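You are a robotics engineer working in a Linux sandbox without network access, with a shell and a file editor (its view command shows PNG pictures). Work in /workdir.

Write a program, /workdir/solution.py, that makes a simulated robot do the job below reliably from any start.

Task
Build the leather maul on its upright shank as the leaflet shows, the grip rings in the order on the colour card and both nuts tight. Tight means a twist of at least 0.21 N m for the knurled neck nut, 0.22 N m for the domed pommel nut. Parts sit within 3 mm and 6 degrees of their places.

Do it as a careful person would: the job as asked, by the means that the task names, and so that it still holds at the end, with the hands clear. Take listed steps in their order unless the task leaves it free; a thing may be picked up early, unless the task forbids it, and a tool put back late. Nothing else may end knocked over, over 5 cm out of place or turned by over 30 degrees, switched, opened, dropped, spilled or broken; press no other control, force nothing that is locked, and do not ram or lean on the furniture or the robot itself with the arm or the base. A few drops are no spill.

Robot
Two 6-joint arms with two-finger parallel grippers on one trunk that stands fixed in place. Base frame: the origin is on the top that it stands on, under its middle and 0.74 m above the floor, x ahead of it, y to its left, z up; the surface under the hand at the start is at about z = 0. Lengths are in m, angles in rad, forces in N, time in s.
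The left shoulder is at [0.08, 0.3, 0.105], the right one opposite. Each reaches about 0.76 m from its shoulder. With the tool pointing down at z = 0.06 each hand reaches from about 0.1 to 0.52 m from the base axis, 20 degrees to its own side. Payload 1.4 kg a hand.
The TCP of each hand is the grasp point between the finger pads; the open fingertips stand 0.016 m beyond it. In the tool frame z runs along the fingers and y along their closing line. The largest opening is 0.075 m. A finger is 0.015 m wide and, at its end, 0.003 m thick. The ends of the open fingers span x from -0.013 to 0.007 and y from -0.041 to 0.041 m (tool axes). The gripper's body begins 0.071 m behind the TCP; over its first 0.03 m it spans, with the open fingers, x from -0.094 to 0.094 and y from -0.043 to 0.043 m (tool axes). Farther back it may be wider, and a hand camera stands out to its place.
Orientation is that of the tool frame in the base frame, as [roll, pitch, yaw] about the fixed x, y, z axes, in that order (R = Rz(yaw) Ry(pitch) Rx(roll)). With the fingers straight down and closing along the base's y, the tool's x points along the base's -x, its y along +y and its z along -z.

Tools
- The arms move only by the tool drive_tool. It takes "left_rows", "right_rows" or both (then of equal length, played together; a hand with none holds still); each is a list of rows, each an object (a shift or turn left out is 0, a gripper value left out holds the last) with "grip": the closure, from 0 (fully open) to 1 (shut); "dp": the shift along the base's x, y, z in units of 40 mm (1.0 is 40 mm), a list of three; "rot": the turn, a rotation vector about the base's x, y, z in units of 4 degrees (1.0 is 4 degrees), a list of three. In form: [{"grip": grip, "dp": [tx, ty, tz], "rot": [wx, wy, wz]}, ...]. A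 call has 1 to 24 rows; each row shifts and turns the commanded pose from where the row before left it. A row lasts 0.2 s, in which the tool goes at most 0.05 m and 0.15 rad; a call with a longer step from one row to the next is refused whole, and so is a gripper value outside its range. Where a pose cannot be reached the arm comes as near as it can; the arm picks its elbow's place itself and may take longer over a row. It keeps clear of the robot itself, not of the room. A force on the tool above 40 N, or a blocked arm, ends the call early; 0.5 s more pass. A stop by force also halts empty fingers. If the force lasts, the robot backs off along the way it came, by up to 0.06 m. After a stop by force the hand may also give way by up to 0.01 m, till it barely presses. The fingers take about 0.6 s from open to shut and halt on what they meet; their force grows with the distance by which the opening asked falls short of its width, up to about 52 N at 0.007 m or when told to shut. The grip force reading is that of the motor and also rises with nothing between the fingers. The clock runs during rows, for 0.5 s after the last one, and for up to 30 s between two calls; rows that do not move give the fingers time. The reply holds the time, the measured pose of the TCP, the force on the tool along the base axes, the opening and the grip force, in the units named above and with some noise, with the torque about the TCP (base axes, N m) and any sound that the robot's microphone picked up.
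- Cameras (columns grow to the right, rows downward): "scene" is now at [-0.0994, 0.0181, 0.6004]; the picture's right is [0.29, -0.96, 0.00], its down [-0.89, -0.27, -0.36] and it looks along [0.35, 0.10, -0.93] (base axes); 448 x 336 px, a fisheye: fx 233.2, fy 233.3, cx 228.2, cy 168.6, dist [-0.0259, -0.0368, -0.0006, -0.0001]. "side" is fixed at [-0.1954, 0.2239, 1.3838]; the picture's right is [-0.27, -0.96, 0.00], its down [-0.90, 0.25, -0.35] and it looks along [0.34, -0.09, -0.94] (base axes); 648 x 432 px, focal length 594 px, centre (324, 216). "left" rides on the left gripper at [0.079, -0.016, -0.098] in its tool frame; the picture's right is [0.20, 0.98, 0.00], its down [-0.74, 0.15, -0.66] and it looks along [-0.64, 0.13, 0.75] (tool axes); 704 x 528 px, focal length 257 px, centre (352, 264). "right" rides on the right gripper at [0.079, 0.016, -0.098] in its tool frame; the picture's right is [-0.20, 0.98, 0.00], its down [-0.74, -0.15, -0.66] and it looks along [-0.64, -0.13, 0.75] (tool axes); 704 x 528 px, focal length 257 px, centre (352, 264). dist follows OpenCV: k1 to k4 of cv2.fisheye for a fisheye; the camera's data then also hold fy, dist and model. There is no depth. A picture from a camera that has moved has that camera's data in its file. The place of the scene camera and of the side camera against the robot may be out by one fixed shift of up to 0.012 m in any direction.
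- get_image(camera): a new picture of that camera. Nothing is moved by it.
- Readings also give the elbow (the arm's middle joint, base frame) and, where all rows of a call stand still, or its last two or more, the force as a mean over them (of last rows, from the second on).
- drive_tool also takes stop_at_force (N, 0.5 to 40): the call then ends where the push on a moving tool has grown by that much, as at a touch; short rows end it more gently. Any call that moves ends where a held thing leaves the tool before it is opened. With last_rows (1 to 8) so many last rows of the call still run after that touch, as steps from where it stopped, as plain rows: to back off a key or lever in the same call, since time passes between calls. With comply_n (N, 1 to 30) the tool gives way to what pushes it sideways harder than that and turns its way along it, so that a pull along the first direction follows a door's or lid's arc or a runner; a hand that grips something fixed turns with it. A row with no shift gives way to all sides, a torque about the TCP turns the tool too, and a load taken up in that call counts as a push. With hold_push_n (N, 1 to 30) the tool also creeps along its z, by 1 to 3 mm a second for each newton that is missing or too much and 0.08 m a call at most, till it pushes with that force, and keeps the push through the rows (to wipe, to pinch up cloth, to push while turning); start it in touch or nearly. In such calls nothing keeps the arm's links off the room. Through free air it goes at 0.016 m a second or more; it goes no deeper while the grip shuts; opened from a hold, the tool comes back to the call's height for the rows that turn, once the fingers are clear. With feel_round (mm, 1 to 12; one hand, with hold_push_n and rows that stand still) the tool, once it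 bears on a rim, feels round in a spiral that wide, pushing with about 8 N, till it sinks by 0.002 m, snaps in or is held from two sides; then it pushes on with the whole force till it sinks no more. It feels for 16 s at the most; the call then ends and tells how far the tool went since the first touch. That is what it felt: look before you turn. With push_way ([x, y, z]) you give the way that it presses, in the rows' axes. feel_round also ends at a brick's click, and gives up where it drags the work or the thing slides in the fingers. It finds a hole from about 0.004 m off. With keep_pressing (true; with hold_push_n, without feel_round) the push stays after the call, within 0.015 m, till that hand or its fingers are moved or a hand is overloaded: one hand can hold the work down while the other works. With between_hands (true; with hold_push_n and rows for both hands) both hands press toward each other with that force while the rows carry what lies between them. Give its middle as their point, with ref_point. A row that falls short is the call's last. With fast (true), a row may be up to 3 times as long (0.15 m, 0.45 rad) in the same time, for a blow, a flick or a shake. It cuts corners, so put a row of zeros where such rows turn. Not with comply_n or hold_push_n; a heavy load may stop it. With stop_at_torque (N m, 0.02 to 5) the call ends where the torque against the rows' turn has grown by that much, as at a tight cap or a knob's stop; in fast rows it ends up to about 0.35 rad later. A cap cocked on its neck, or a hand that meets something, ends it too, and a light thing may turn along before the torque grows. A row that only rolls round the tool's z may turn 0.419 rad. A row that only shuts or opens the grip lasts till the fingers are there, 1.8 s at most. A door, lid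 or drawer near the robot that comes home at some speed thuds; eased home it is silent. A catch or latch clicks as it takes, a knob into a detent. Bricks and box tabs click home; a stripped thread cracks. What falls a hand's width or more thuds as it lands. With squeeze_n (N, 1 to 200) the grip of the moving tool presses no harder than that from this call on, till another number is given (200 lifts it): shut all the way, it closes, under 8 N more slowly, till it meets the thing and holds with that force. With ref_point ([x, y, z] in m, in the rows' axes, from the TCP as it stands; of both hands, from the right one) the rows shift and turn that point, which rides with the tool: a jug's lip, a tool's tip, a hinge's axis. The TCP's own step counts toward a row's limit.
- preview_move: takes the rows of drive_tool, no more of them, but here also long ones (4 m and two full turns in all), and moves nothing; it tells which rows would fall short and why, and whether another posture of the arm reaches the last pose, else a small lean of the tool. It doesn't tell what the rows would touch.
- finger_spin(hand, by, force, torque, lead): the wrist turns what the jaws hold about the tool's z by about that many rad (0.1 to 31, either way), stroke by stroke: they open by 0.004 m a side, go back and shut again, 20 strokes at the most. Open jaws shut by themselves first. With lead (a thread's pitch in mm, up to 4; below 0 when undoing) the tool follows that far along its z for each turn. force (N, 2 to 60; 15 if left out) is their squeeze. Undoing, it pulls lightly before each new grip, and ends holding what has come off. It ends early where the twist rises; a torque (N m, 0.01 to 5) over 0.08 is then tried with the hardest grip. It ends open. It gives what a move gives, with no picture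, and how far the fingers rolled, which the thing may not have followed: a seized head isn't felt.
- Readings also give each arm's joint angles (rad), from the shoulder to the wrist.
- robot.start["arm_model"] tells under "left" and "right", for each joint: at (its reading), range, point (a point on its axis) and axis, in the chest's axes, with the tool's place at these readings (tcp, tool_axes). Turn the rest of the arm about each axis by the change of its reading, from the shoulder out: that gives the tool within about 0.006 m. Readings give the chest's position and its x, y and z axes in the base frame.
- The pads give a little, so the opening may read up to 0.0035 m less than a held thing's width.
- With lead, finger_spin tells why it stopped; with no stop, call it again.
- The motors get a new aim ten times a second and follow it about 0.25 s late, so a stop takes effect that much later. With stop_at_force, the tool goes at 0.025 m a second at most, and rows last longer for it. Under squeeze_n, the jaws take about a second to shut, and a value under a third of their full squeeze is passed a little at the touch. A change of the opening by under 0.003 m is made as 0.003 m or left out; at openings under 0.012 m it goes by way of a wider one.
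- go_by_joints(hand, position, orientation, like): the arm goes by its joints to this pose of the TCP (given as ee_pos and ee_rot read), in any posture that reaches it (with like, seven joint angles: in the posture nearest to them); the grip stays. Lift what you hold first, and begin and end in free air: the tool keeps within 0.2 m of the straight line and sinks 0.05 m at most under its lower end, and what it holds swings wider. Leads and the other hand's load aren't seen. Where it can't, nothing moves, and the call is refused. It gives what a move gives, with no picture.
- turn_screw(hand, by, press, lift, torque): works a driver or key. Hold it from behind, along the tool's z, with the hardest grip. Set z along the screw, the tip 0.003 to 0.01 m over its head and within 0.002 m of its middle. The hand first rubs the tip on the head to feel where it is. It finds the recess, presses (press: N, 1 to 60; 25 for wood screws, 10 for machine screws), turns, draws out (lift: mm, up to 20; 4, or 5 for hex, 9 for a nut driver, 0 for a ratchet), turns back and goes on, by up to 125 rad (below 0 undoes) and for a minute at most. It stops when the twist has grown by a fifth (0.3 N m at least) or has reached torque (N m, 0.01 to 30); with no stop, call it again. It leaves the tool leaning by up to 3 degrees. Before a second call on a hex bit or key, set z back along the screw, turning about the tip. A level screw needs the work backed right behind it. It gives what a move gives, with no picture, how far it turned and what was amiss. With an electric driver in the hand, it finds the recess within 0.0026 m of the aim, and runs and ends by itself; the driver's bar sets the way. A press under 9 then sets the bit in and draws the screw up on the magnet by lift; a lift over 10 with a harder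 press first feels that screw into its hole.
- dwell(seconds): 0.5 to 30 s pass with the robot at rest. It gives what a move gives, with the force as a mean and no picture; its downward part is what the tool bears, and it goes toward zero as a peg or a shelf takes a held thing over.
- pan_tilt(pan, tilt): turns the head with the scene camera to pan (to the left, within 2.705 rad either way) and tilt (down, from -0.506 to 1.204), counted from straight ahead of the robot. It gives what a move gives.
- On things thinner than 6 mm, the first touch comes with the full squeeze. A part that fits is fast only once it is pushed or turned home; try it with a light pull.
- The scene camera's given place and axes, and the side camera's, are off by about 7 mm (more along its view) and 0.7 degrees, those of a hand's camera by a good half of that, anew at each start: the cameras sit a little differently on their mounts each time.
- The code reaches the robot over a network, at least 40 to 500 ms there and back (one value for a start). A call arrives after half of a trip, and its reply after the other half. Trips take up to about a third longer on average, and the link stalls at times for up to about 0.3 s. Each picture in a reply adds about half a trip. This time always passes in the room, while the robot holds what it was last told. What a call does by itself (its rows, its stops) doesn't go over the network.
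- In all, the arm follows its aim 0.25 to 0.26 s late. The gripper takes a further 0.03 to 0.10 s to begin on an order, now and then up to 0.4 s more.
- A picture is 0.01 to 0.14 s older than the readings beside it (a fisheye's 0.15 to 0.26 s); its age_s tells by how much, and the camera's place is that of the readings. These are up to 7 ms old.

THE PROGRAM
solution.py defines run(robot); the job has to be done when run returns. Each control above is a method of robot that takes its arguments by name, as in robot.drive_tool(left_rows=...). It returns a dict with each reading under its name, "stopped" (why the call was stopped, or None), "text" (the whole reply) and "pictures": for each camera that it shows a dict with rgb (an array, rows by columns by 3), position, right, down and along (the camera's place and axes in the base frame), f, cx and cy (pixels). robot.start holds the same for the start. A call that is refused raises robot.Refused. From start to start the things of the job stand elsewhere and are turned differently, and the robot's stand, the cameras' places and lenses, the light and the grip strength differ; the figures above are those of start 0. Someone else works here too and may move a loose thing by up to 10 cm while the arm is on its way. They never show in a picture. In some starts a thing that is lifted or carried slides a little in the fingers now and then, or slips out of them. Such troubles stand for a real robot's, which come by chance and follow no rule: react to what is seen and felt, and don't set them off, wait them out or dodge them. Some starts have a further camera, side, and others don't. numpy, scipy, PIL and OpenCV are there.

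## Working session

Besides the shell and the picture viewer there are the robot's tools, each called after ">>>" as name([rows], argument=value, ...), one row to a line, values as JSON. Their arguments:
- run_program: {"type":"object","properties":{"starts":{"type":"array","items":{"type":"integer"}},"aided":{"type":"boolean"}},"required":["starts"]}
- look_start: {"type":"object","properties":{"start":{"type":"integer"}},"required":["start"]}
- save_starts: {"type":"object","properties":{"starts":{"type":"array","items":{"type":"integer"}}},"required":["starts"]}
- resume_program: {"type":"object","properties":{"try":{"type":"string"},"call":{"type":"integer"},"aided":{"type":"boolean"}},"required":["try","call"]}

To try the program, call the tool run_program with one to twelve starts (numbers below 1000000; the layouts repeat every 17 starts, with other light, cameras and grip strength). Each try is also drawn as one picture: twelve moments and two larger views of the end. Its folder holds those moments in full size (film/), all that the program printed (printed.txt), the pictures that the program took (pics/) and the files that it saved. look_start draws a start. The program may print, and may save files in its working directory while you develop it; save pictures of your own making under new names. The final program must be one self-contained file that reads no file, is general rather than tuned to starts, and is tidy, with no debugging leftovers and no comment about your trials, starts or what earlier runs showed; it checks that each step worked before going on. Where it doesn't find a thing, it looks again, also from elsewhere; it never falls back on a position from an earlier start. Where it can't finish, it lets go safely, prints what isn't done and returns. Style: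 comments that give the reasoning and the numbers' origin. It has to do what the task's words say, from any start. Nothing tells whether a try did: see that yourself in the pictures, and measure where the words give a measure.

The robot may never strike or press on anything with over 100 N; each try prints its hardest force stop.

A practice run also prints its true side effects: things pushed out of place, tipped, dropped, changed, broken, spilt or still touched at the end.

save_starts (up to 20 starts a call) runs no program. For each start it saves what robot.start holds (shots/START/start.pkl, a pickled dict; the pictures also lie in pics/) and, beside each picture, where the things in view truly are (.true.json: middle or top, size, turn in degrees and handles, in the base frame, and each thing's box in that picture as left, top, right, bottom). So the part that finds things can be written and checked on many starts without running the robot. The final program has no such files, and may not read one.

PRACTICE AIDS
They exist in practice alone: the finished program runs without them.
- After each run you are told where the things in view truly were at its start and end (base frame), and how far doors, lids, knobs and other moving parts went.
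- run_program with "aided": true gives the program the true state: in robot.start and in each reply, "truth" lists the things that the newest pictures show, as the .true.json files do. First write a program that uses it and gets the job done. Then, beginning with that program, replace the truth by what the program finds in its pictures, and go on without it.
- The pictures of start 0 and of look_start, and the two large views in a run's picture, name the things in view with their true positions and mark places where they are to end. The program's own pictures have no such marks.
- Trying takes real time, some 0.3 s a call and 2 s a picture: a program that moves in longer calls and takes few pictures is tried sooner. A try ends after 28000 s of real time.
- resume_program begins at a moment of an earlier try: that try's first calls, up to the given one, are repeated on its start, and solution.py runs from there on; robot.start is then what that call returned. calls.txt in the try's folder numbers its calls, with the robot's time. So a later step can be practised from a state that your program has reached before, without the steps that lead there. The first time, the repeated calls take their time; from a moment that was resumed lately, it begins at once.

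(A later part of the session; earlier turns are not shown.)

```bash
cd /workdir; cat src/p5_move.py src/collect.py; cat dev/devlib.py; cat solution.py
```

```text
from p2_room import *  # build


# ---------------------------------------------------------------------------- moving

class Mover:
    """Drives the arms along free paths."""

    MARGIN = 0.02      # the soft joints leave the tool up to about a centimetre off its path

    def __init__(self, robot, room):
        self.robot, self.room = robot, room

    def drive(self, arm, rows, **options):
        """Play the rows; returns why they were cut short, or None."""
        for first in range(0, len(rows), 24):
            reply = self.robot.drive_tool(**{arm.hand + "_rows": rows[first:first + 24]}, **options)
            for each in self.room.arms:
                each.read(reply)
            if reply["stopped"]:
                return reply["stopped"]
        return None

    def follow(self, arm, postures, **options):
        """Go through the postures, one row each, and come to rest. The rows count from where
        the arm is read, so whatever the command was ahead of it (friction, load) is kept."""
        p, R = arm.fk(np.vstack([arm.q, postures]))
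        turns = rotvec(R[1:] @ np.swapaxes(R[:-1], 1, 2))
        rows = [{"dp": (shift / 0.04).tolist(), "rot": (angle / (4 * DEG)).tolist()}
                for shift, angle in zip(np.diff(p, axis=0), turns)]
        return self.drive(arm, rows + [{}], **options)

    def grip(self, arm, gap, squeeze=None):
        options = {"squeeze_n": squeeze} if squeeze else {}
        self.drive(arm, [{"grip": float(np.clip(1 - gap / FULL_GAP, 0, 1))}], **options)

    def slide(self, arm, p, R, step=0.015):
        """Straight to the true pose p, R, by `step` a row."""
        p0, R0 = arm.tool()
        angle = rotvec(R @ R0.T)
        count = int(max(norm(p - p0) / step, norm(angle) / 0.1)) + 1
        part = np.arange(1, count + 1)[:, None] / count
        postures, room = arm.solve(p0 + part * (p - p0), rot(part * angle) @ R0)
        if room[-1] < -0.02:
            raise Trouble(f"the {arm.hand} arm cannot reach there")
        stopped = self.follow(arm, postures)
        if stopped:
            raise Trouble(f"the {arm.hand} arm was stopped ({stopped})")

    def settle(self, arm, p, R, within, tries=5):
        """Repeat the last bit of a move until friction has let the tool arrive."""
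        for _ in range(tries):
            if norm(arm.tool()[0] - p) < within:
                return True
            self.slide(arm, p, R)
        return norm(arm.tool()[0] - p) < within

    def route(self, arm, goal):
        """Postures through which straight joint moves lead to the goal, or None."""
        ends = np.array([arm.q, goal])
        at_ends = self.room.clearance(arm, ends) - 0.002

        def free(a, b):
            q = a + np.linspace(0, 1, 34)[1:-1, None, None] * (b - a)
            # Close to an end that is itself tight, the path only has to gain space gradually.
            needed = (at_ends + 0.04 * norm(q[..., None, :] - ends)).min(-1)
            return (self.room.clearance(arm, q) > np.minimum(needed, self.MARGIN)).all(0)

        if free(ends[:1], ends[1:])[0]:
            return [goal]
        detour = norm(arm.poses - ends[0]) + norm(arm.poses - goal)
        vias = arm.poses[np.argsort(detour)[:1500:3]]
        vias = vias[self.room.clearance(arm, vias) > 1.5 * self.MARGIN][:200]
        from_start, to_goal = [], []
        for first in range(0, len(vias), 20):
            some = vias[first:first + 20]
            a, b = free(ends[0], some), free(some, goal)
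            if (a & b).any():
                return [some[np.argmax(a & b)], goal]
            from_start += list(some[a])
            to_goal += list(some[b])
        for via in from_start[:15] if to_goal else []:
            joined = free(via, np.array(to_goal[:20]))
            if joined.any():
                return [via, to_goal[np.argmax(joined)], goal]
        return None

    def travel(self, arm, goal):
        """Go to the posture by a free route; False if there is none."""
        route = self.route(arm, goal)
        for q in route or []:
            p, R = arm.fk(np.linspace(arm.q, q, 30))
            length = norm(np.diff(p, axis=0)).max() * 29
            angle = norm(rotvec(R[1:] @ np.swapaxes(R[:-1], 1, 2))).max() * 29
            # Easing in and out peaks at pi/2 of the mean step; a row allows 0.05 m and 0.15 rad.
            count = int(np.pi / 2 * max(length / 0.04, angle / 0.14)) + 1
            eased = (1 - np.cos(np.pi * np.arange(1, count + 1) / count)) / 2
            stopped = self.follow(arm, arm.q + eased[:, None] * (q - arm.q))
            if stopped:
                raise Trouble(f"the {arm.hand} arm was stopped on its way ({stopped})")
        return route is not None

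    def go_to_best(self, arm, postures, merit, accept=lambda q: True, margin=0.03):
        """Travel to the free posture of highest merit (above 0) that is accepted."""
        order = np.argsort(-merit)[:min(600, np.count_nonzero(merit > 0))]
        routes = 0
        for q in postures[order][self.room.clearance(arm, postures[order]) > margin] if len(order) else []:
            if accept(q):
                if self.travel(arm, q):
                    return True
                routes += 1
                if routes == 4:
                    break
        return False
import sys; sys.path[:0]=['/workdir/dev']
from p5_move import *
from devlib import logged
import stats, os, re, pickle
from types import SimpleNamespace as NS
SH={'maul head':HEAD,'wide brass washer':WIDE_WASHER,'leather grip ring':RING,'small brass washer':SMALL_WASHER,'knurled neck nut':NECK_NUT,'domed pommel nut':POMMEL,'maul shank':SOCKET}
def fill(room,T,seen):
    for t in T or []:
        k=(t['name'],tuple(t['centre']))
        if k in seen: continue
        seen[k]=t
        if t['name'] in SH: room.things.append(NS(xy=np.array(t['centre'][:2]),shape=SH[t['name']]))
        elif t['name']=='leaflet': room.leaflet=Sign(t['centre'][:2],(t['yaw']+90)*DEG,LEAFLET_SIZE)
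        elif t['name']=='colour card': room.card=Sign(t['centre'][:2],(t['yaw']+90)*DEG,CARD_SIZE)
def framed(arm,q,pts):
    p,R=arm.camera(q); d=np.einsum('npk,nkj->npj',pts-p[:,None],R); u=d[...,:2]/np.maximum(d[...,2:],1e-3)
    return (abs(u[...,0])<1.25)&(u[...,1]>-.92)&((u[...,1]<-.3)|((abs(u[...,0])>.7)&(u[...,1]<0))), norm(d), p[:,None,2]/norm(d)
@logged
def run(robot):
    room=Room(robot.start); M=Mover(robot,room); seen={}; fill(room,robot.start.get('truth'),seen)
    for arm in room.arms:
        p,R=arm.tool(); M.slide(arm,at_height(p,.27),aim(0.,38*DEG),step=.03)
        s=np.sign(arm.foot[1]); M.slide(arm,np.array([.24,s*.44,.27]),aim(s*38*DEG,35*DEG),step=.03)
    for pan in (.45,-.45,0):
        robot.pan_tilt(pan=pan,tilt=1.0); fill(room,robot.get_image(camera='scene').get('truth'),seen)
    if not any(t.shape is SOCKET for t in room.things): room.things.append(NS(xy=np.array([.33,.01]),shape=SOCKET)); print('no shank')
    if not room.leaflet: room.leaflet=Sign((.54,-.1),0,(.193,1.,.265)); print('no leaflet')
    if not room.card: room.card=Sign((.52,.3),0,(.1,.6,.135)); print('no card')
    cells=at_height(grid(np.arange(.02,.56,.04),np.arange(-.6,.61,.04)),0)
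    for arm in room.arms:
        home=arm.q.copy(); w=np.exp(-(norm(cells[:,:2]-[.3,np.mean([t.xy[1] for t in room.things])])/.3)**2)
        Q=arm.poses[:1500]; ok,dist,s=framed(arm,Q,cells); see=ok*np.clip((.5-dist)/.2,0,1)*np.clip((s-.4)/.2,0,1)
        for i in range(7):
            if not M.go_to_best(arm,Q,see@w,margin=.05): print('no view'); break
            fill(room,robot.get_image(camera=arm.hand).get('truth'),seen)
            k=np.argmin(norm(Q-arm.q)); w=w*(1-.75*see[k]); see[norm(Q-Q[k])<.5]=0
        if not M.travel(arm,home): print('no home')
    pickle.dump(seen,open('seen.pkl','wb'))
import pickle, numpy as np
from base import *
class Log:
    """records every call"""
    def __init__(s,robot):
        s.r=robot; s.start=robot.start; s.Refused=robot.Refused; s.log=[('start',{},s.strip(robot.start))]
    def strip(s,r):
        r=dict(r); r['pictures']={c:{k:v for k,v in p.items() if k!='rgb'} for c,p in r.get('pictures',{}).items()}; return r
    def __getattr__(s,n):
        f=getattr(s.r,n)
        def g(**kw):
            r=f(**kw); s.log.append((n,kw,s.strip(r))); return r
        return g
    def save(s): pickle.dump(s.log,open('log.pkl','wb'))
def logged(fn):
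    def run(robot):
        L=Log(robot)
        try: fn(L)
        finally: L.save()
    return run
def RM(rpy): return Rotation.from_euler('xyz',rpy).as_matrix()
GRIP=np.array([[-.003,s*.04,.008,.01] for s in(1,-1)]+[[-.012,s*.045,-.02,.018] for s in(1,-1)]+[[-.03,s*.05,-.05,.028] for s in(1,-1)]+[[-.044+a*.025,s*.025,-.085,.028] for s in(1,-1) for a in(1,-1)]+[[-.044,0,-.12,.035],[-.044,0,-.166,.06],[.079,0,-.098,.035],[.03,0,-.11,.02]])
def balls(ch,q):
    ps,Rs=ch.frames(q); P=[ps[6][...,None,:]+np.einsum('...ij,kj->...ki',Rs[5],GRIP[:,:3])]; r=list(GRIP[:,3])
    for i in(1,2):
        for t in np.linspace(.2,1,5): P.append((ps[i]*(1-t)+ps[i+1]*t)[...,None,:]); r.append(.045)
    return np.concatenate(P,-2),np.array(r)
class Sim:
    def __init__(s,robot,shank=(.33,.01),head=(.437,.109),wall=.49,start=None):
        s.r=robot; s.st=robot.start; s.ch={h:Chain(start or robot.start,h) for h in HANDS}; s.shank=np.array(shank); s.head=np.array(head); s.wall=wall
    def q(s,h): return s.ch[h].angles(s.st[h+'_joint angles'])
    def pose(s,h): return np.array(s.st[h+'_ee_pos']),RM(s.st[h+'_ee_rot'])
    def clear(s,h,q,qo=None):
        P,r=balls(s.ch[h],q); o='left' if h=='right' else 'right'
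        def cyl(c,R,H):
            a=np.linalg.norm(P[...,:2]-c,axis=-1)-R; b=P[...,2]-H
            return np.hypot(np.maximum(a,0),np.maximum(b,0))-r
        d=[P[...,2]-r-.02,cyl(s.shank,.01,.211),cyl(s.head,.028,.06),cyl(np.array([-.04,0]),.06,.7),s.wall+P[...,2]*.36-P[...,0]-r,cyl(s.ch[o].foot[:2],.06,.15)]
        Po,ro=balls(s.ch[o],s.q(o) if qo is None else qo)
        d.append((np.linalg.norm(P[...,None,:]-Po,axis=-1)-ro).min(-1)-r)
        own=cyl(s.ch[h].foot[:2],.06,.15); own[...,len(GRIP):]=1; d.append(own)
        return np.min(d,axis=(0,-1))
    def rows(s,ps,Rs): return [{'dp':list((ps[i+1]-ps[i])/.04),'rot':list(np.degrees(rotvec(Rs[i+1]@Rs[i].T))/4)} for i in range(len(ps)-1)]
    def drive(s,h,rows,**kw):
        while rows:
            r=s.r.drive_tool(**{h+'_rows':rows[:24]},**kw); rows=rows[24:]; s.st=r
            ex=[l for l in r['text'].split('\n') if not l.startswith(('clock','left_','right_','chest','head pan')) and 'joints allow' not in l]
            if ex: print('   !',r['clock'],ex)
            if r['stopped']: break
        return r
    def joint(s,h,q,still=1,**kw):
        q0=s.q(h); ch=s.ch[h]
        for n in range(1,100):
            ps,Rs=ch.fk(q0+np.linspace(0,1,n+1)[:,None]*(q-q0)); rows=s.rows(ps,Rs)
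            if max(np.linalg.norm(r['dp']) for r in rows)<.9 and max(np.linalg.norm(r['rot']) for r in rows)<1.9: break
        return s.drive(h,rows+[{}]*still,**kw)
    def line(s,h,p,R=None,step=.02,still=1,**kw):
        p0,R0=s.pose(h); R=R0 if R is None else R; rv=rotvec(R@R0.T); n=int(max(np.linalg.norm(p-p0)/step,np.linalg.norm(rv)/.12))+1
        return s.drive(h,[{'dp':list((p-p0)/n/.04),'rot':list(np.degrees(rv)/n/4)}]*n+[{}]*still,**kw)
    def pathok(s,h,a,b,m=.02): return s.clear(h,a+np.linspace(0,1,25)[1:,None]*(b-a)).min()>m
    def goto(s,h,p,R,m=.02):
        q,room=s.ch[h].ik(np.array(p),R); assert room>0,room; q0=s.q(h); rng=np.random.default_rng(0)
        if not s.pathok(h,q0,q,m):
            for i in range(500):
                v=np.clip((q0+q)/2+rng.normal(size=6)*(.1+i/500),s.ch[h].limits[:,0]+.1,s.ch[h].limits[:,1]-.1)
                if s.pathok(h,q0,v,m) and s.pathok(h,v,q,m): s.joint(h,v,still=0); break
            else: raise RuntimeError('no path')
        r=s.joint(h,q); pp,RR=s.pose(h)
        print(h,r['clock'],'err mm',((pp-p)*1e3).round(1),'deg',np.degrees(rotvec(RR@R.T)).round(2),'dq',np.degrees(s.q(h)-q).round(2),'F',r[h+'_force'])
        return r
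    def look(s,h): return s.r.get_image(camera=h)
np.set_printoptions(precision=2,suppress=True,linewidth=170)
D=np.radians
class Cal(Sim):
    def __init__(s,robot,f='x3.pkl',**kw):
        X,start=pickle.load(open('/workdir/dev/'+f,'rb')); Sim.__init__(s,robot,start=start,**kw); s.M={h:Model(start,h) for h in HANDS}
        for h in HANDS: s.M[h].x=X[h]
    def q(s,h): return s.ch[h].ik(*s.pose(h))[0]
    def true(s,h): return s.M[h].tool(s.q(h))
    def nom(s,h,p,R):
        q,room=s.M[h].solve(np.array(p),R); assert room>0,room; return s.ch[h].fk(q)
    def tgoto(s,h,p,R,**kw): return s.goto(h,*s.nom(h,p,R),**kw)
    def tline(s,h,p,R,**kw):
        r=s.line(h,*s.nom(h,p,R),**kw); s.show(h,p,R); return r
    def show(s,h,p=np.zeros(3),R=None):
        pp,RR=s.true(h); r=s.st
        print(h[0],r['clock'],'p',((pp-p)*1e3).round(1),'r',np.degrees(rotvec(RR@R.T)).round(1) if R is not None else '','F',r[h+'_force'],r[h+'_wrist_torque'],'gap',r[h+'_finger_gap'],r[h+'_gripper_force'])
    def settle(s,h,p,R,n=4,tol=.0004):
        for i in range(n):
            if np.linalg.norm(s.true(h)[0]-p)<tol: break
            s.tline(h,p,R,still=1)
    def things(s,name,r=None):
        return [(t['centre'],t['yaw'],t['tilt']) for t in (r or s.st).get('truth',[]) if name in t['name']]
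def pick(S,h,c,zg,yaw,pitch,tool=(0,0,0),squeeze=30,openv=0,obs=None):
    R=aim(yaw,pitch); p=np.array([c[0],c[1],zg])-R@tool
    S.tgoto(h,p+[0,0,.07],R,m=-.01); S.drive(h,[{'grip':openv}]); S.tline(h,p+[0,0,.01],R); S.look(h); S.tline(h,p,R); S.settle(h,p,R,3,.001); S.look(h)
    if obs: S.look(obs)
    S.drive(h,[{'grip':1}],squeeze_n=squeeze); S.show(h,p,R); S.look(h)
    held=R.T@np.zeros(3); pp,RR=S.true(h); held=RR.T@(np.array([c[0],c[1],0])-pp); held[1]=(RR.T@[0,0,-pp[2]])[1]
    S.tline(h,p+[0,0,.08],R); S.look(h)
    return held
def resume(robot,**kw):
    S=Cal(robot,**kw); S.st=robot.dwell(seconds=.5); return S
def over(S,h,held,yaw,pitch,name):
    R=aim(yaw,pitch); top=np.array([*S.shank,.211]); p=top-R@held
    out=np.array([np.cos(yaw),np.sin(yaw),0])
    S.tgoto(h,p-.07*out+[0,0,.025],R,m=-.005); S.tline(h,p+[0,0,.02],R); S.settle(h,p+[0,0,.006],R,5,.0008)
    r=S.look(h); print(S.things(name,r)); return p,R
def arc(S,h,c,tool,y0,y1,pitch,step=.13,dz=0):
    n=int(abs(y1-y0)/step)+1; ys=np.linspace(y0,y1,n+1); R=aim(ys,pitch+0*ys); P=c-R@tool; P[:,2]+=np.linspace(0,dz,n+1)
    q,room=S.M[h].solve(P,R); assert room.min()>0,room
    return S.ch[h].fk(q)
def stroke(S,h,c,tool,y0,y1,pitch,sq,name,opening=.36,step=.13,**kw):
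    S.settle(h,c-aim(y0,pitch)@tool,aim(y0,pitch),2,.002)
    S.drive(h,[{'grip':1}],squeeze_n=sq); g=S.st[h+'_finger_gap'],S.st[h+'_gripper_force']; a0=S.things(name,S.look(h))
    ps,Rs=arc(S,h,c,tool,y0,y1,pitch,step); r=S.drive(h,S.rows(ps,Rs),**kw); pp,RR=S.true(h)
    a1=S.things(name,S.look(h)); e=np.degrees(rotvec(RR@aim(y1,pitch).T)); 
    print(r['clock'],g,'end',((pp+RR@tool-c)*1e3).round(1),e.round(1),r[h+'_force'],r[h+'_wrist_torque'],r[h+'_finger_gap'],a0,a1,'turn',(a0[0][1]-a1[0][1])%360 if a0 and a1 else '')
    S.drive(h,[{'grip':opening}])
    yn=np.arctan2(RR[1,2],RR[0,2]); ps,Rs=arc(S,h,c,tool,yn,y0,pitch); ps[0],Rs[0]=S.pose(h); S.drive(h,S.rows(ps,Rs))
    return a1
import sys; sys.path.insert(0,'/workdir/src')
from collect import run
```

```bash
cd /workdir; cat src/data.py src/t3.py src/t4.py src/t2.py; cat dev/mont.py dev/stats.py dev/fake.py dev/show.py
```

```text
import sys,glob,pickle,time; sys.path[:0]=['/workdir/dev']
from p3_see import *
import pics
from mont import mont,save
np.set_printoptions(precision=2,suppress=True,linewidth=190)
RUNS=sorted(d.split('/')[-1] for d in glob.glob('/workdir/runs/016_*'))
SH={'maul head':HEAD,'wide brass washer':WIDE_WASHER,'leather grip ring':RING,'small brass washer':SMALL_WASHER,'knurled neck nut':NECK_NUT,'domed pommel nut':POMMEL,'maul shank':None}
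import os
def load(run):
    d='/workdir/runs/'+run; log=pickle.load(open(d+'/log.pkl','rb'))
    files=sorted([f for f in glob.glob(d+'/pics/*.png') if not os.path.basename(f).startswith('000')],key=lambda f:int(os.path.basename(f).split('_')[0]))
    files=files[len(files)-sum(len(r['pictures']) for n,kw,r in log[1:]):]
    out=[]; st=log[0][2]; T={}
    for n,kw,r in log:
        for t in r.get('truth') or []: T.setdefault((t['name'],tuple(t['centre'])),t)
    for n,kw,r in log[1:]:
        if 'left_ee_pos' in r: st=r
        for cam,p in r['pictures'].items():
            f=files.pop(0); assert cam in f
            out.append(dict(p,cam=cam,file=f,st=st,rgb=cv2.imread(f)[...,::-1].copy()))
    return log[0][2],out,list(T.values())
def bright(im): return (255*(im/255.)**.7).astype(np.uint8)
from data import *
from p4_map import *
OUT={}
def survey(run,verbose=False):
    start,P,T=load(run); m=Map(start); A={a.hand:a for a in m.arms}; v=View(P[2]); m.table_colour=v.table_colour
    p,s=best_pose([v],plate_template(PLATE,.008),grid(np.arange(.12,.55,.008),np.arange(-.5,.51,.008),np.arange(-90,90,15)*DEG)); m.plate=Box(p[:2],p[2],PLATE)
    m.add_overview(v); n0=len(m.things); t=time.time(); ns=[]
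    q0={a:a.q.copy() for a in m.arms}
    for p in P[3:]:
        for a in m.arms: a.read(p['st'])
        v=View(p,A[p['cam']],m.table_colour); nl=len(m.landmarks); seen=m.add_look(v); ns.append(f"{len(seen)}"+'+'*(len(m.landmarks)-nl))
    TT=[t_ for t_ in T if t_['name'] in SH and 'shank' not in t_['name']]; X=np.array([t_['centre'][:2] for t_ in TT])
    Y=np.array([t_.xy for t_ in m.things]); d=cdist(Y,X); j=d.argmin(1); ok=(d.min(1)<.035)&np.array([len(t_.sightings)>0 for t_ in m.things])
    e=Y[ok]-X[j[ok]]; c=X[j[ok]]-X[j[ok]].mean(0); em=e.mean(0); e=e-em; w=(c[:,0]*e[:,1]-c[:,1]*e[:,0]).sum()/(c**2).sum(); e-=w*c[:,::-1]*[-1,1]; sc=(c*e).sum()/(c**2).sum()
    offs=np.array([s.off for t_ in m.landmarks for s in t_.sightings])*257
    print(run,'hints',n0,' '.join(ns),f'| {time.time()-t:.0f}s found {len(set(j[ok]))} of {len(m.things)} shift',em*1e3,f'turn {w/DEG:.1f} scale {sc*100:.2f}% rms {np.sqrt((e**2).mean())*1e3:.2f} px {np.median(offs):.2f} {np.percentile(offs,95):.2f}')
    print('    wrong',[(SH[TT[k]['name']].name,t_.shape.name,len(t_.sightings)) for t_,k,o in zip(m.things,j,ok) if o and SH[TT[k]['name']] is not t_.shape],'false',[(t_.xy.round(2).tolist(),len(t_.sightings)) for t_,o,dd in zip(m.things,ok,d.min(1)) if dd>.035])
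    if verbose:
      for a in m.arms: print('    ',a.errors[:9]/DEG,a.errors[9:12]*1e3,a.errors[12:14]/DEG,a.errors[14:17]*1e3,a.errors[17:]/DEG,'start',(a.tool(q0[a])[0]-a.fk(q0[a])[0]-[*em,0])*1e3)
    OUT[run]=(m,[(t_,TT[k]) for t_,k,o in zip(m.things,j,ok) if o]); return m
if __name__=='__main__':
    for run in RUNS: survey(run,True)
    pickle.dump(OUT,open('/tmp/maps.pkl','wb'))
from data import *
from p4_map import *
import t3
# close crops with the true shape fitted
rows={s:[] for s in SHAPES}
for run in RUNS[1:6]:
    start,P,T=load(run); m=t3.pickle.load(open('/tmp/maps.pkl','rb'))[run]; A={a.hand:a for a in m[0].arms}
    for p in P[3:]:
        v=View(p,A[p['cam']],m[0].table_colour)
        for th,tr in m[1]:
            sh=SH[tr['name']]; c=at_height(th.xy,sh.middle); d=norm(c-v.p)
            if any(norm(s.q-v.q)<1e-6 for s in th.sightings) and d<.36:
                c2,g=v.fit(sh,c,.003); uv=v.outline(sh.points+c2)[1]; w=np.ptp(uv,axis=0).max()*1.3; k=170/w; o=uv.mean(0)-w/2
                im=cv2.warpAffine(bright(p['rgb']),np.array([[k,0,-o[0]*k],[0,k,-o[1]*k]]),(170,170),flags=cv2.INTER_CUBIC)
                for u in (uv-o)*k: cv2.circle(im,np.int32(u*16),12,(255,0,255),-1,cv2.LINE_AA,4)
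                im=im[::-1,::-1].copy(); cv2.putText(im,f"{g:.2f} {norm(c2-v.p)/d:.3f} d{d:.2f}",(2,12),0,.42,(255,255,0),1); rows[sh].append((d,im))
ims=[]
for sh in SHAPES:
    R=sorted(rows[sh],key=lambda x:x[0]); n=18 if sh is RING else 9
    ims+=[R[int(i*len(R)/n*.8)][1] for i in range(n)]
save('a.png',mont(ims,9))
from data import *
import stats
from mont import load as shot
TR={}
for n in range(17):
    for t in stats.truth(n): TR[n,t['name']]=t
def test(v,n,name):
    out=[]
    for nm,tem,size,poses in (('colour card',sign_template,CARD_SIZE,grid(np.arange(.25,.76,.012),np.arange(-.7,.71,.012),np.arange(-60,61,5)*DEG)),('leaflet',sign_template,LEAFLET_SIZE,grid(np.arange(.25,.76,.012),np.arange(-.7,.71,.012),np.arange(-60,61,4)*DEG)),('maul shank',plate_template,PLATE,grid(np.arange(.12,.55,.008),np.arange(-.5,.51,.008),np.arange(-90,90,15)*DEG))):
        t=time.time(); p,s=best_pose([v],tem(size,.012 if nm!='maul shank' else .008),poses)
        p2,s2=best_pose([v],tem(size,.005),p+grid(*[np.linspace(-1,1,11)]*3)*[.015,.015,8*DEG])
        tr=TR.get((n,nm)); e=np.r_[(p2[:2]-tr['centre'][:2])*1e3,p2[2]/DEG-tr['yaw']-90] if tr else np.r_[p2[:2]*1e3,p2[2]/DEG]
        out.append(f"{nm[:4]} {s:.2f} {s2:.2f} {'e' if tr else 'at'}{np.round(e).astype(int)} {time.time()-t:.1f}s")
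    print(name,' | '.join(out))
for run in RUNS:
    start,P,T=load(run); test(View(P[2]),int(run[9:])%17,run)
for n in (1,4,8,13,14,16): test(View(shot(n)['pictures']['scene']),n,f'shot{n}')
import pickle,sys,numpy as np,cv2
def load(s): return pickle.load(open(f'/workdir/shots/{s}/start.pkl','rb'))
def mont(ims,n):
    while len(ims)%n: ims.append(np.zeros_like(ims[0]))
    return np.vstack([np.hstack(ims[i:i+n]) for i in range(0,len(ims),n)])
def save(p,im): cv2.imwrite('/workdir/view/'+p,cv2.cvtColor(im,cv2.COLOR_RGB2BGR))
if __name__=='__main__':
    save('side_a.png',mont([load(s)['pictures']['side']['rgb'] for s in range(9)],3))
    save('side_b.png',mont([load(s)['pictures']['side']['rgb'] for s in range(9,17)],3))
    save('scene_a.png',mont([load(s)['pictures']['scene']['rgb'] for s in range(16)],4))
import json,glob,pickle,numpy as np,cv2
from mont import *
def truth(s):
    T={}
    for f in glob.glob(f'/workdir/shots/{s}/pics/*.true.json'):
        for t in json.load(open(f))['things']:
            T[(t['name'],tuple(t['centre']))]=t
    return list(T.values())
if __name__=='__main__':
  ims=[]
  for s in range(17):
    d=load(s); T=truth(s)
    print(s,len(T),list(d['pictures']),'L',d['left_ee_pos'],d['left_ee_rot'],'R',d['right_ee_pos'],d['right_ee_rot'],d['head pan, tilt'],d['chest position'], d['arm_model']['left']['point'][0])
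    im=np.full((400,480,3),255,np.uint8)
    P=lambda x,y:(int(240-y*400),int(340-x*400))
    for y in(.3,-.3): cv2.circle(im,P(.06,y),16,(0,0,0),-1)
    cv2.circle(im,P(0,0),3,(0,0,0),-1)
    for t in T:
        c=t['centre'];sz=t['size']
        if t['name'] in('colour card','leaflet'):
            a=np.radians(t['yaw']);u=np.array([np.cos(a),np.sin(a)]);v=np.array([-u[1],u[0]])
            pts=[P(*(np.array(c[:2])+i*u*sz[0]/2+j*v*sz[1]/2)) for i,j in((1,1),(1,-1),(-1,-1),(-1,1))]
            cv2.polylines(im,[np.array(pts)],True,(0,0,255),1)
            print('    ',t['name'],c,sz,t['yaw'])
        else:
            col={'maul head':(128,128,128),'wide brass washer':(200,200,0),'small brass washer':(255,150,0),'knurled neck nut':(0,0,255),'domed pommel nut':(255,0,255)}.get(t['name'],(150,70,30))
            cv2.circle(im,P(c[0],c[1]),int(sz[0]*200),col,-1)
    cv2.putText(im,str(s),(5,25),0,.8,(0,0,0));cv2.rectangle(im,(0,0),(479,399),(0,0,0))
    ims.append(im)
  save('lay.png',mont(ims,4))
  import collections
  S=collections.defaultdict(set)
  for s in range(17):
    for t in truth(s): S[t['name']].add((tuple(t['size']),t['tilt']))
  print(S)
from devlib import *
from mont import load
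class Fake:
    Refused=Exception
    def __init__(s,n):
        s.start=load(n); s.st=dict(s.start); s.ch={h:Chain(s.start,h) for h in HANDS}
    def drive_tool(s,**kw):
        st=s.st=dict(s.st); st['text']='clock'
        for h in HANDS:
            p,R=np.array(st[h+'_ee_pos']),RM(st[h+'_ee_rot'])
            for r in kw.get(h+'_rows',[]):
                p=p+.04*np.array(r.get('dp',[0,0,0])); R=rot(np.radians(4)*np.array(r.get('rot',[0,0,0])))@R
            q,room=s.ch[h].ik(p,R); 
            if room<0: print('ROOM',room)
            j=np.zeros(7); j[s.ch[h].real]=q*s.ch[h].sign+s.ch[h].zero
            st[h+'_ee_pos']=p; st[h+'_ee_rot']=Rotation.from_matrix(R).as_euler('xyz'); st[h+'_joint angles']=j
        return st
    def get_image(s,**kw): return {}
from pics import *; import sys
log,P=runlog(sys.argv[1]); ims=[]
for a in sys.argv[2:]:
    a=[int(x) for x in a.split(',')]; p=P[a[0]]; im=rgb(p)
    if p['cam'] in('left','right'): im=im[::-1,::-1]
    im=(255*(im/255.)**.7).astype(np.uint8)
    if len(a)>1:
        x,y,w=a[1:]; im=im[max(0,y-w*3//8):y+w*3//8,max(0,x-w//2):x+w//2]
    im=cv2.resize(im,(560,420),interpolation=cv2.INTER_CUBIC); cv2.putText(im,f"{a[0]} {p['cam']} {p['st']['clock']}",(5,20),0,.6,(255,255,0),2); ims.append(im)
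print(len(P)); save('a.png',mont(ims,min(len(ims),3 if len(ims)!=4 else 2)))
```

View /workdir/start0/pics/000_side.png

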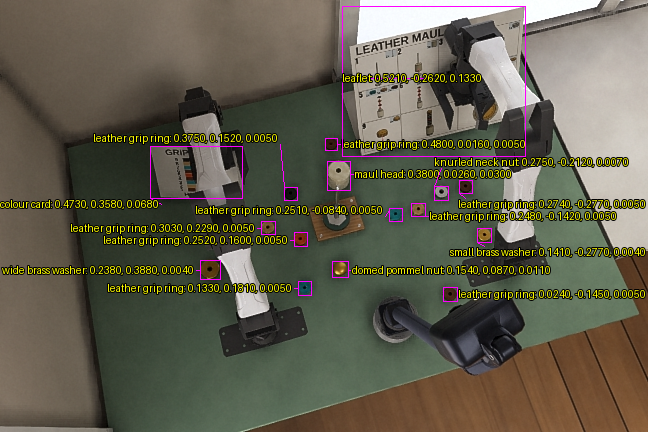

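```bash
cd /workdir/src; export OMP_NUM_THREADS=1; time python3 t3.py | cut -c1-260; python3 t4.py
```

```text
016_start102 hints 11 4 7 8+ 5++++ 10+ 6+ 6+ 7 9 2 4 8+ 7 6 | 5s found 13 of 14 shift [4.8  1.15] turn -0.4 scale 0.16% rms 1.15 px 0.28 1.69
    wrong [('ring', 'small washer', 1), ('ring', 'small washer', 4), ('neck nut', 'small washer', 1)] false []
     [ 0.74  0.3  -0.37  2.81  2.61  1.84  0.05  0.04  0.52] [21.45  3.8  -3.38] [ 0.6  -1.08] [ 5.33  2.03 -1.21] [ 0.07 -0.04 -0.03] start [ 3.92 -0.33  2.29]
     [-0.6  -0.9   1.14  3.65  0.31 -0.92  0.07 -0.01 -0.19] [20.17  1.78 -5.23] [-0.32 -0.52] [-0.14 -0.74 -4.15] [ 0.52 -0.07  0.  ] start [-5.16 -3.76 -0.48]
016_start103 hints 14 9 6 7 0 7 8 4 10 12 2 10 4 1 8 | 5s found 14 of 14 shift [ 0.42 -2.69] turn 0.0 scale 0.29% rms 0.68 px 0.29 1.01
    wrong [('ring', 'small washer', 8), ('ring', 'small washer', 7), ('pommel nut', 'neck nut', 7), ('ring', 'small washer', 7), ('ring', 'small washer', 6), ('neck nut', 'ring', 4)] false []
     [-0.26 -0.18  0.08  2.61 -0.55  2.55  0.05  0.11 -0.01] [14.32 -3.24 -2.16] [ 0.58 -0.5 ] [-3.4 -1.7 -2.7] [-0.12 -0.18  0.05] start [-0.64  0.86 -0.08]
     [ 0.41  0.35  1.13  0.54  0.6   3.37  0.02 -0.07  0.4 ] [ 7.77 -4.75  1.42] [ 0.31 -0.58] [-6.77 -0.45  5.97] [-0.03  0.19  0.02] start [ 0.98  0.5  -0.38]
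016_start106 hints 12 11++ 4 10 2+ 0 9++ 4 8 10 7 5 4 6 4 | 5s found 14 of 14 shift [ 5.49 -1.33] turn -0.5 scale 0.99% rms 2.09 px 0.26 0.75
    wrong [('ring', 'small washer', 4), ('ring', 'small washer', 8), ('ring', 'small washer', 9), ('neck nut', 'small washer', 3), ('ring', 'small washer', 8), ('ring', 'small washer', 3), ('ring', 'small washer', 3)] false []
     [ 0.26  0.96  0.23 -0.9   1.68 -1.94 -0.01 -0.08 -0.36] [ 3.36  5.45 -2.18] [ 0.35 -0.53] [-6.68  1.96  5.53] [-0.29  0.23 -0.03] start [ 1.34  1.29 -4.15]
     [-0.34 -1.03  0.3   3.07  1.01 -0.84  0.05  0.08 -0.31] [13.83  3.49 -6.65] [-0.41 -0.27] [  5.4    4.08 -14.92] [ 0.09 -0.08 -0.06] start [-7.68  0.12 -1.05]
016_start107 hints 14 8 7 8 5 1 8 7 7 5 2+ 4 10 0 6 | 4s found 14 of 14 shift [ -4.09 -11.79] turn 0.4 scale 0.42% rms 0.90 px 0.34 1.17
    wrong [('ring', 'small washer', 8), ('ring', 'small washer', 6), ('ring', 'small washer', 5), ('ring', 'small washer', 6), ('neck nut', 'ring', 2)] false []
     [ 0.36 -0.31  0.76 -1.16  0.21  0.41  0.02  0.12  0.29] [ -3.53 -13.75   0.36] [-0.09 -0.32] [ 3.19 -2.02 -4.03] [0.02 0.31 0.03] start [-0.62  0.03 -2.78]
     [-0.54 -0.39 -0.34 -1.93 -0.02 -3.64  0.07  0.09  0.03] [-12.56  -6.9   -1.11] [-0.18 -0.72] [-6.14 -2.26  4.77] [-0.63  0.38 -0.  ] start [-2.13 -0.66  0.26]
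016_start110 hints 14 4 8 8 4 6 4+ 4 7 6 4 8 3 1+ 8 | 4s found 14 of 16 shift [-1.55 16.1 ] turn 0.1 scale 1.01% rms 1.84 px 0.31 2.03
    wrong [('ring', 'small washer', 8)] false [([0.34, -0.63], 0), ([0.53, -0.69], 0)]
     [ 0.23 -0.64  1.04 -1.42  0.03  1.59  0.05 -0.01  0.17] [-7.42 14.06 -2.49] [ 0.27 -0.84] [ 0.37 -0.46  2.29] [-0.25  0.37  0.02] start [-5.54 -0.09 -0.9 ]
     [-0.09 -0.1  -0.3   0.91 -1.15 -0.29  0.02 -0.29 -0.31] [-3.93 13.67 -3.51] [-0.09  0.03] [ 0.87 -3.13 -4.77] [0.09 0.03 0.05] start [0.19 0.4  2.59]
016_start112 hints 14 9 10 6 10 4 7 2 10 8 6 10 2 1 8 | 5s found 14 of 14 shift [ 5.72 -6.49] turn 0.4 scale 0.34% rms 1.10 px 0.29 1.84
    wrong [('ring', 'small washer', 6), ('ring', 'small washer', 8), ('ring', 'small washer', 6), ('ring', 'small washer', 8), ('ring', 'small washer', 3), ('ring', 'small washer', 7), ('ring', 'small washer', 9), ('neck nut', 'small washer', 5)] false []
     [-0.12 -0.52  0.5  -2.6  -1.56  1.99  0.05  0.05  0.08] [ -2.81 -11.03   0.31] [ 0.26 -0.21] [ 3.54 -3.82 -9.02] [-0.07 -0.12  0.07] start [-1.06  0.22 -2.41]
     [-0.26  0.32  0.6  -2.95 -1.77 -4.43  0.05  0.11 -0.17] [ 0.78 -6.77  1.19] [-0.33 -0.91] [-1.75 -1.79 -6.06] [-0.18 -0.08 -0.01] start [ 1.32  0.57 -3.96]
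016_start115 hints 14 5 8 8 5 8 6+ 7 12 6 2 3 7 1 5 | 5s found 14 of 15 shift [-8.23  7.95] turn 0.4 scale 0.60% rms 1.50 px 0.31 1.03
    wrong [('ring', 'small washer', 5), ('ring', 'small washer', 2), ('neck nut', 'small washer', 2)] false [([0.35, -0.64], 0)]
     [ 0.2  -0.91  1.33  2.67 -0.68 -0.88  0.08 -0.07  0.28] [ 1.9   3.23 -3.71] [ 0.06 -0.41] [ 2.75 -1.05 -2.01] [-0.34 -0.02  0.  ] start [-5.73 -2.3  -0.92]
     [ 0.    0.57  0.28  1.83 -0.94 -0.68  0.05 -0.04 -0.45] [ 2.58  6.58 -3.72] [-0.15 -0.98] [-2.72  1.28 -2.61] [-0.12 -0.16 -0.03] start [ 0.96  1.08 -1.97]
016_start116 hints 12 9 3 11+ 5 5+ 9+ 6 9 6 5 7 7 11+ 3 | 5s found 14 of 14 shift [  2.5 -11.7] turn -0.4 scale 0.33% rms 1.23 px 0.37 1.60
    wrong [('ring', 'small washer', 9), ('ring', 'small washer', 6), ('ring', 'small washer', 9), ('ring', 'small washer', 9), ('neck nut', 'ring', 1)] false []
     [-0.36  0.24 -0.12  3.6   0.9   0.96  0.04  0.15  0.11] [22.64 -8.99 -6.23] [ 0.17 -0.79] [-3.54  1.29 -2.48] [ 0.29  0.02 -0.01] start [ 1.18 -1.42 -3.18]
     [ 0.32 -1.4   0.43 -0.44  0.88 -2.7   0.09  0.17 -0.32] [ 5.54 -5.06 -4.57] [-0.29 -0.7 ] [-0.17 -0.44  3.57] [ 0.49  0.13 -0.01] start [-1.55  4.46 -1.69]
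016_start118 hints 14 8 6+ 6 7 8 7 2 6 6 11 4 4 7 1 | 5s found 14 of 15 shift [-1.97  4.36] turn 0.3 scale 0.12% rms 0.84 px 0.33 1.51
    wrong [('neck nut', 'small washer', 3), ('ring', 'small washer', 7), ('ring', 'small washer', 9), ('pommel nut', 'neck nut', 1), ('ring', 'small washer', 4), ('ring', 'small washer', 4)] false [([0.36, -0.68], 0)]
     [ 0.23  0.13  0.15 -0.65  0.64 -0.02  0.05 -0.04 -0.08] [-5.32  1.72 -4.26] [ 0.29 -0.93] [-2.25  2.93 -2.78] [-0.19  0.11 -0.04] start [-2.32 -3.79 -2.16]
     [-0.33 -0.34  0.72 -3.97 -0.69  4.51  0.05 -0.09 -0.09] [-16.22   1.01  -1.31] [-0.13 -0.29] [-1.29 -1.61 -1.28] [0.29 0.39 0.06] start [ 0.82  0.42 -3.6 ]
real	0m56.102s
user	0m55.004s
sys	0m2.369s
```

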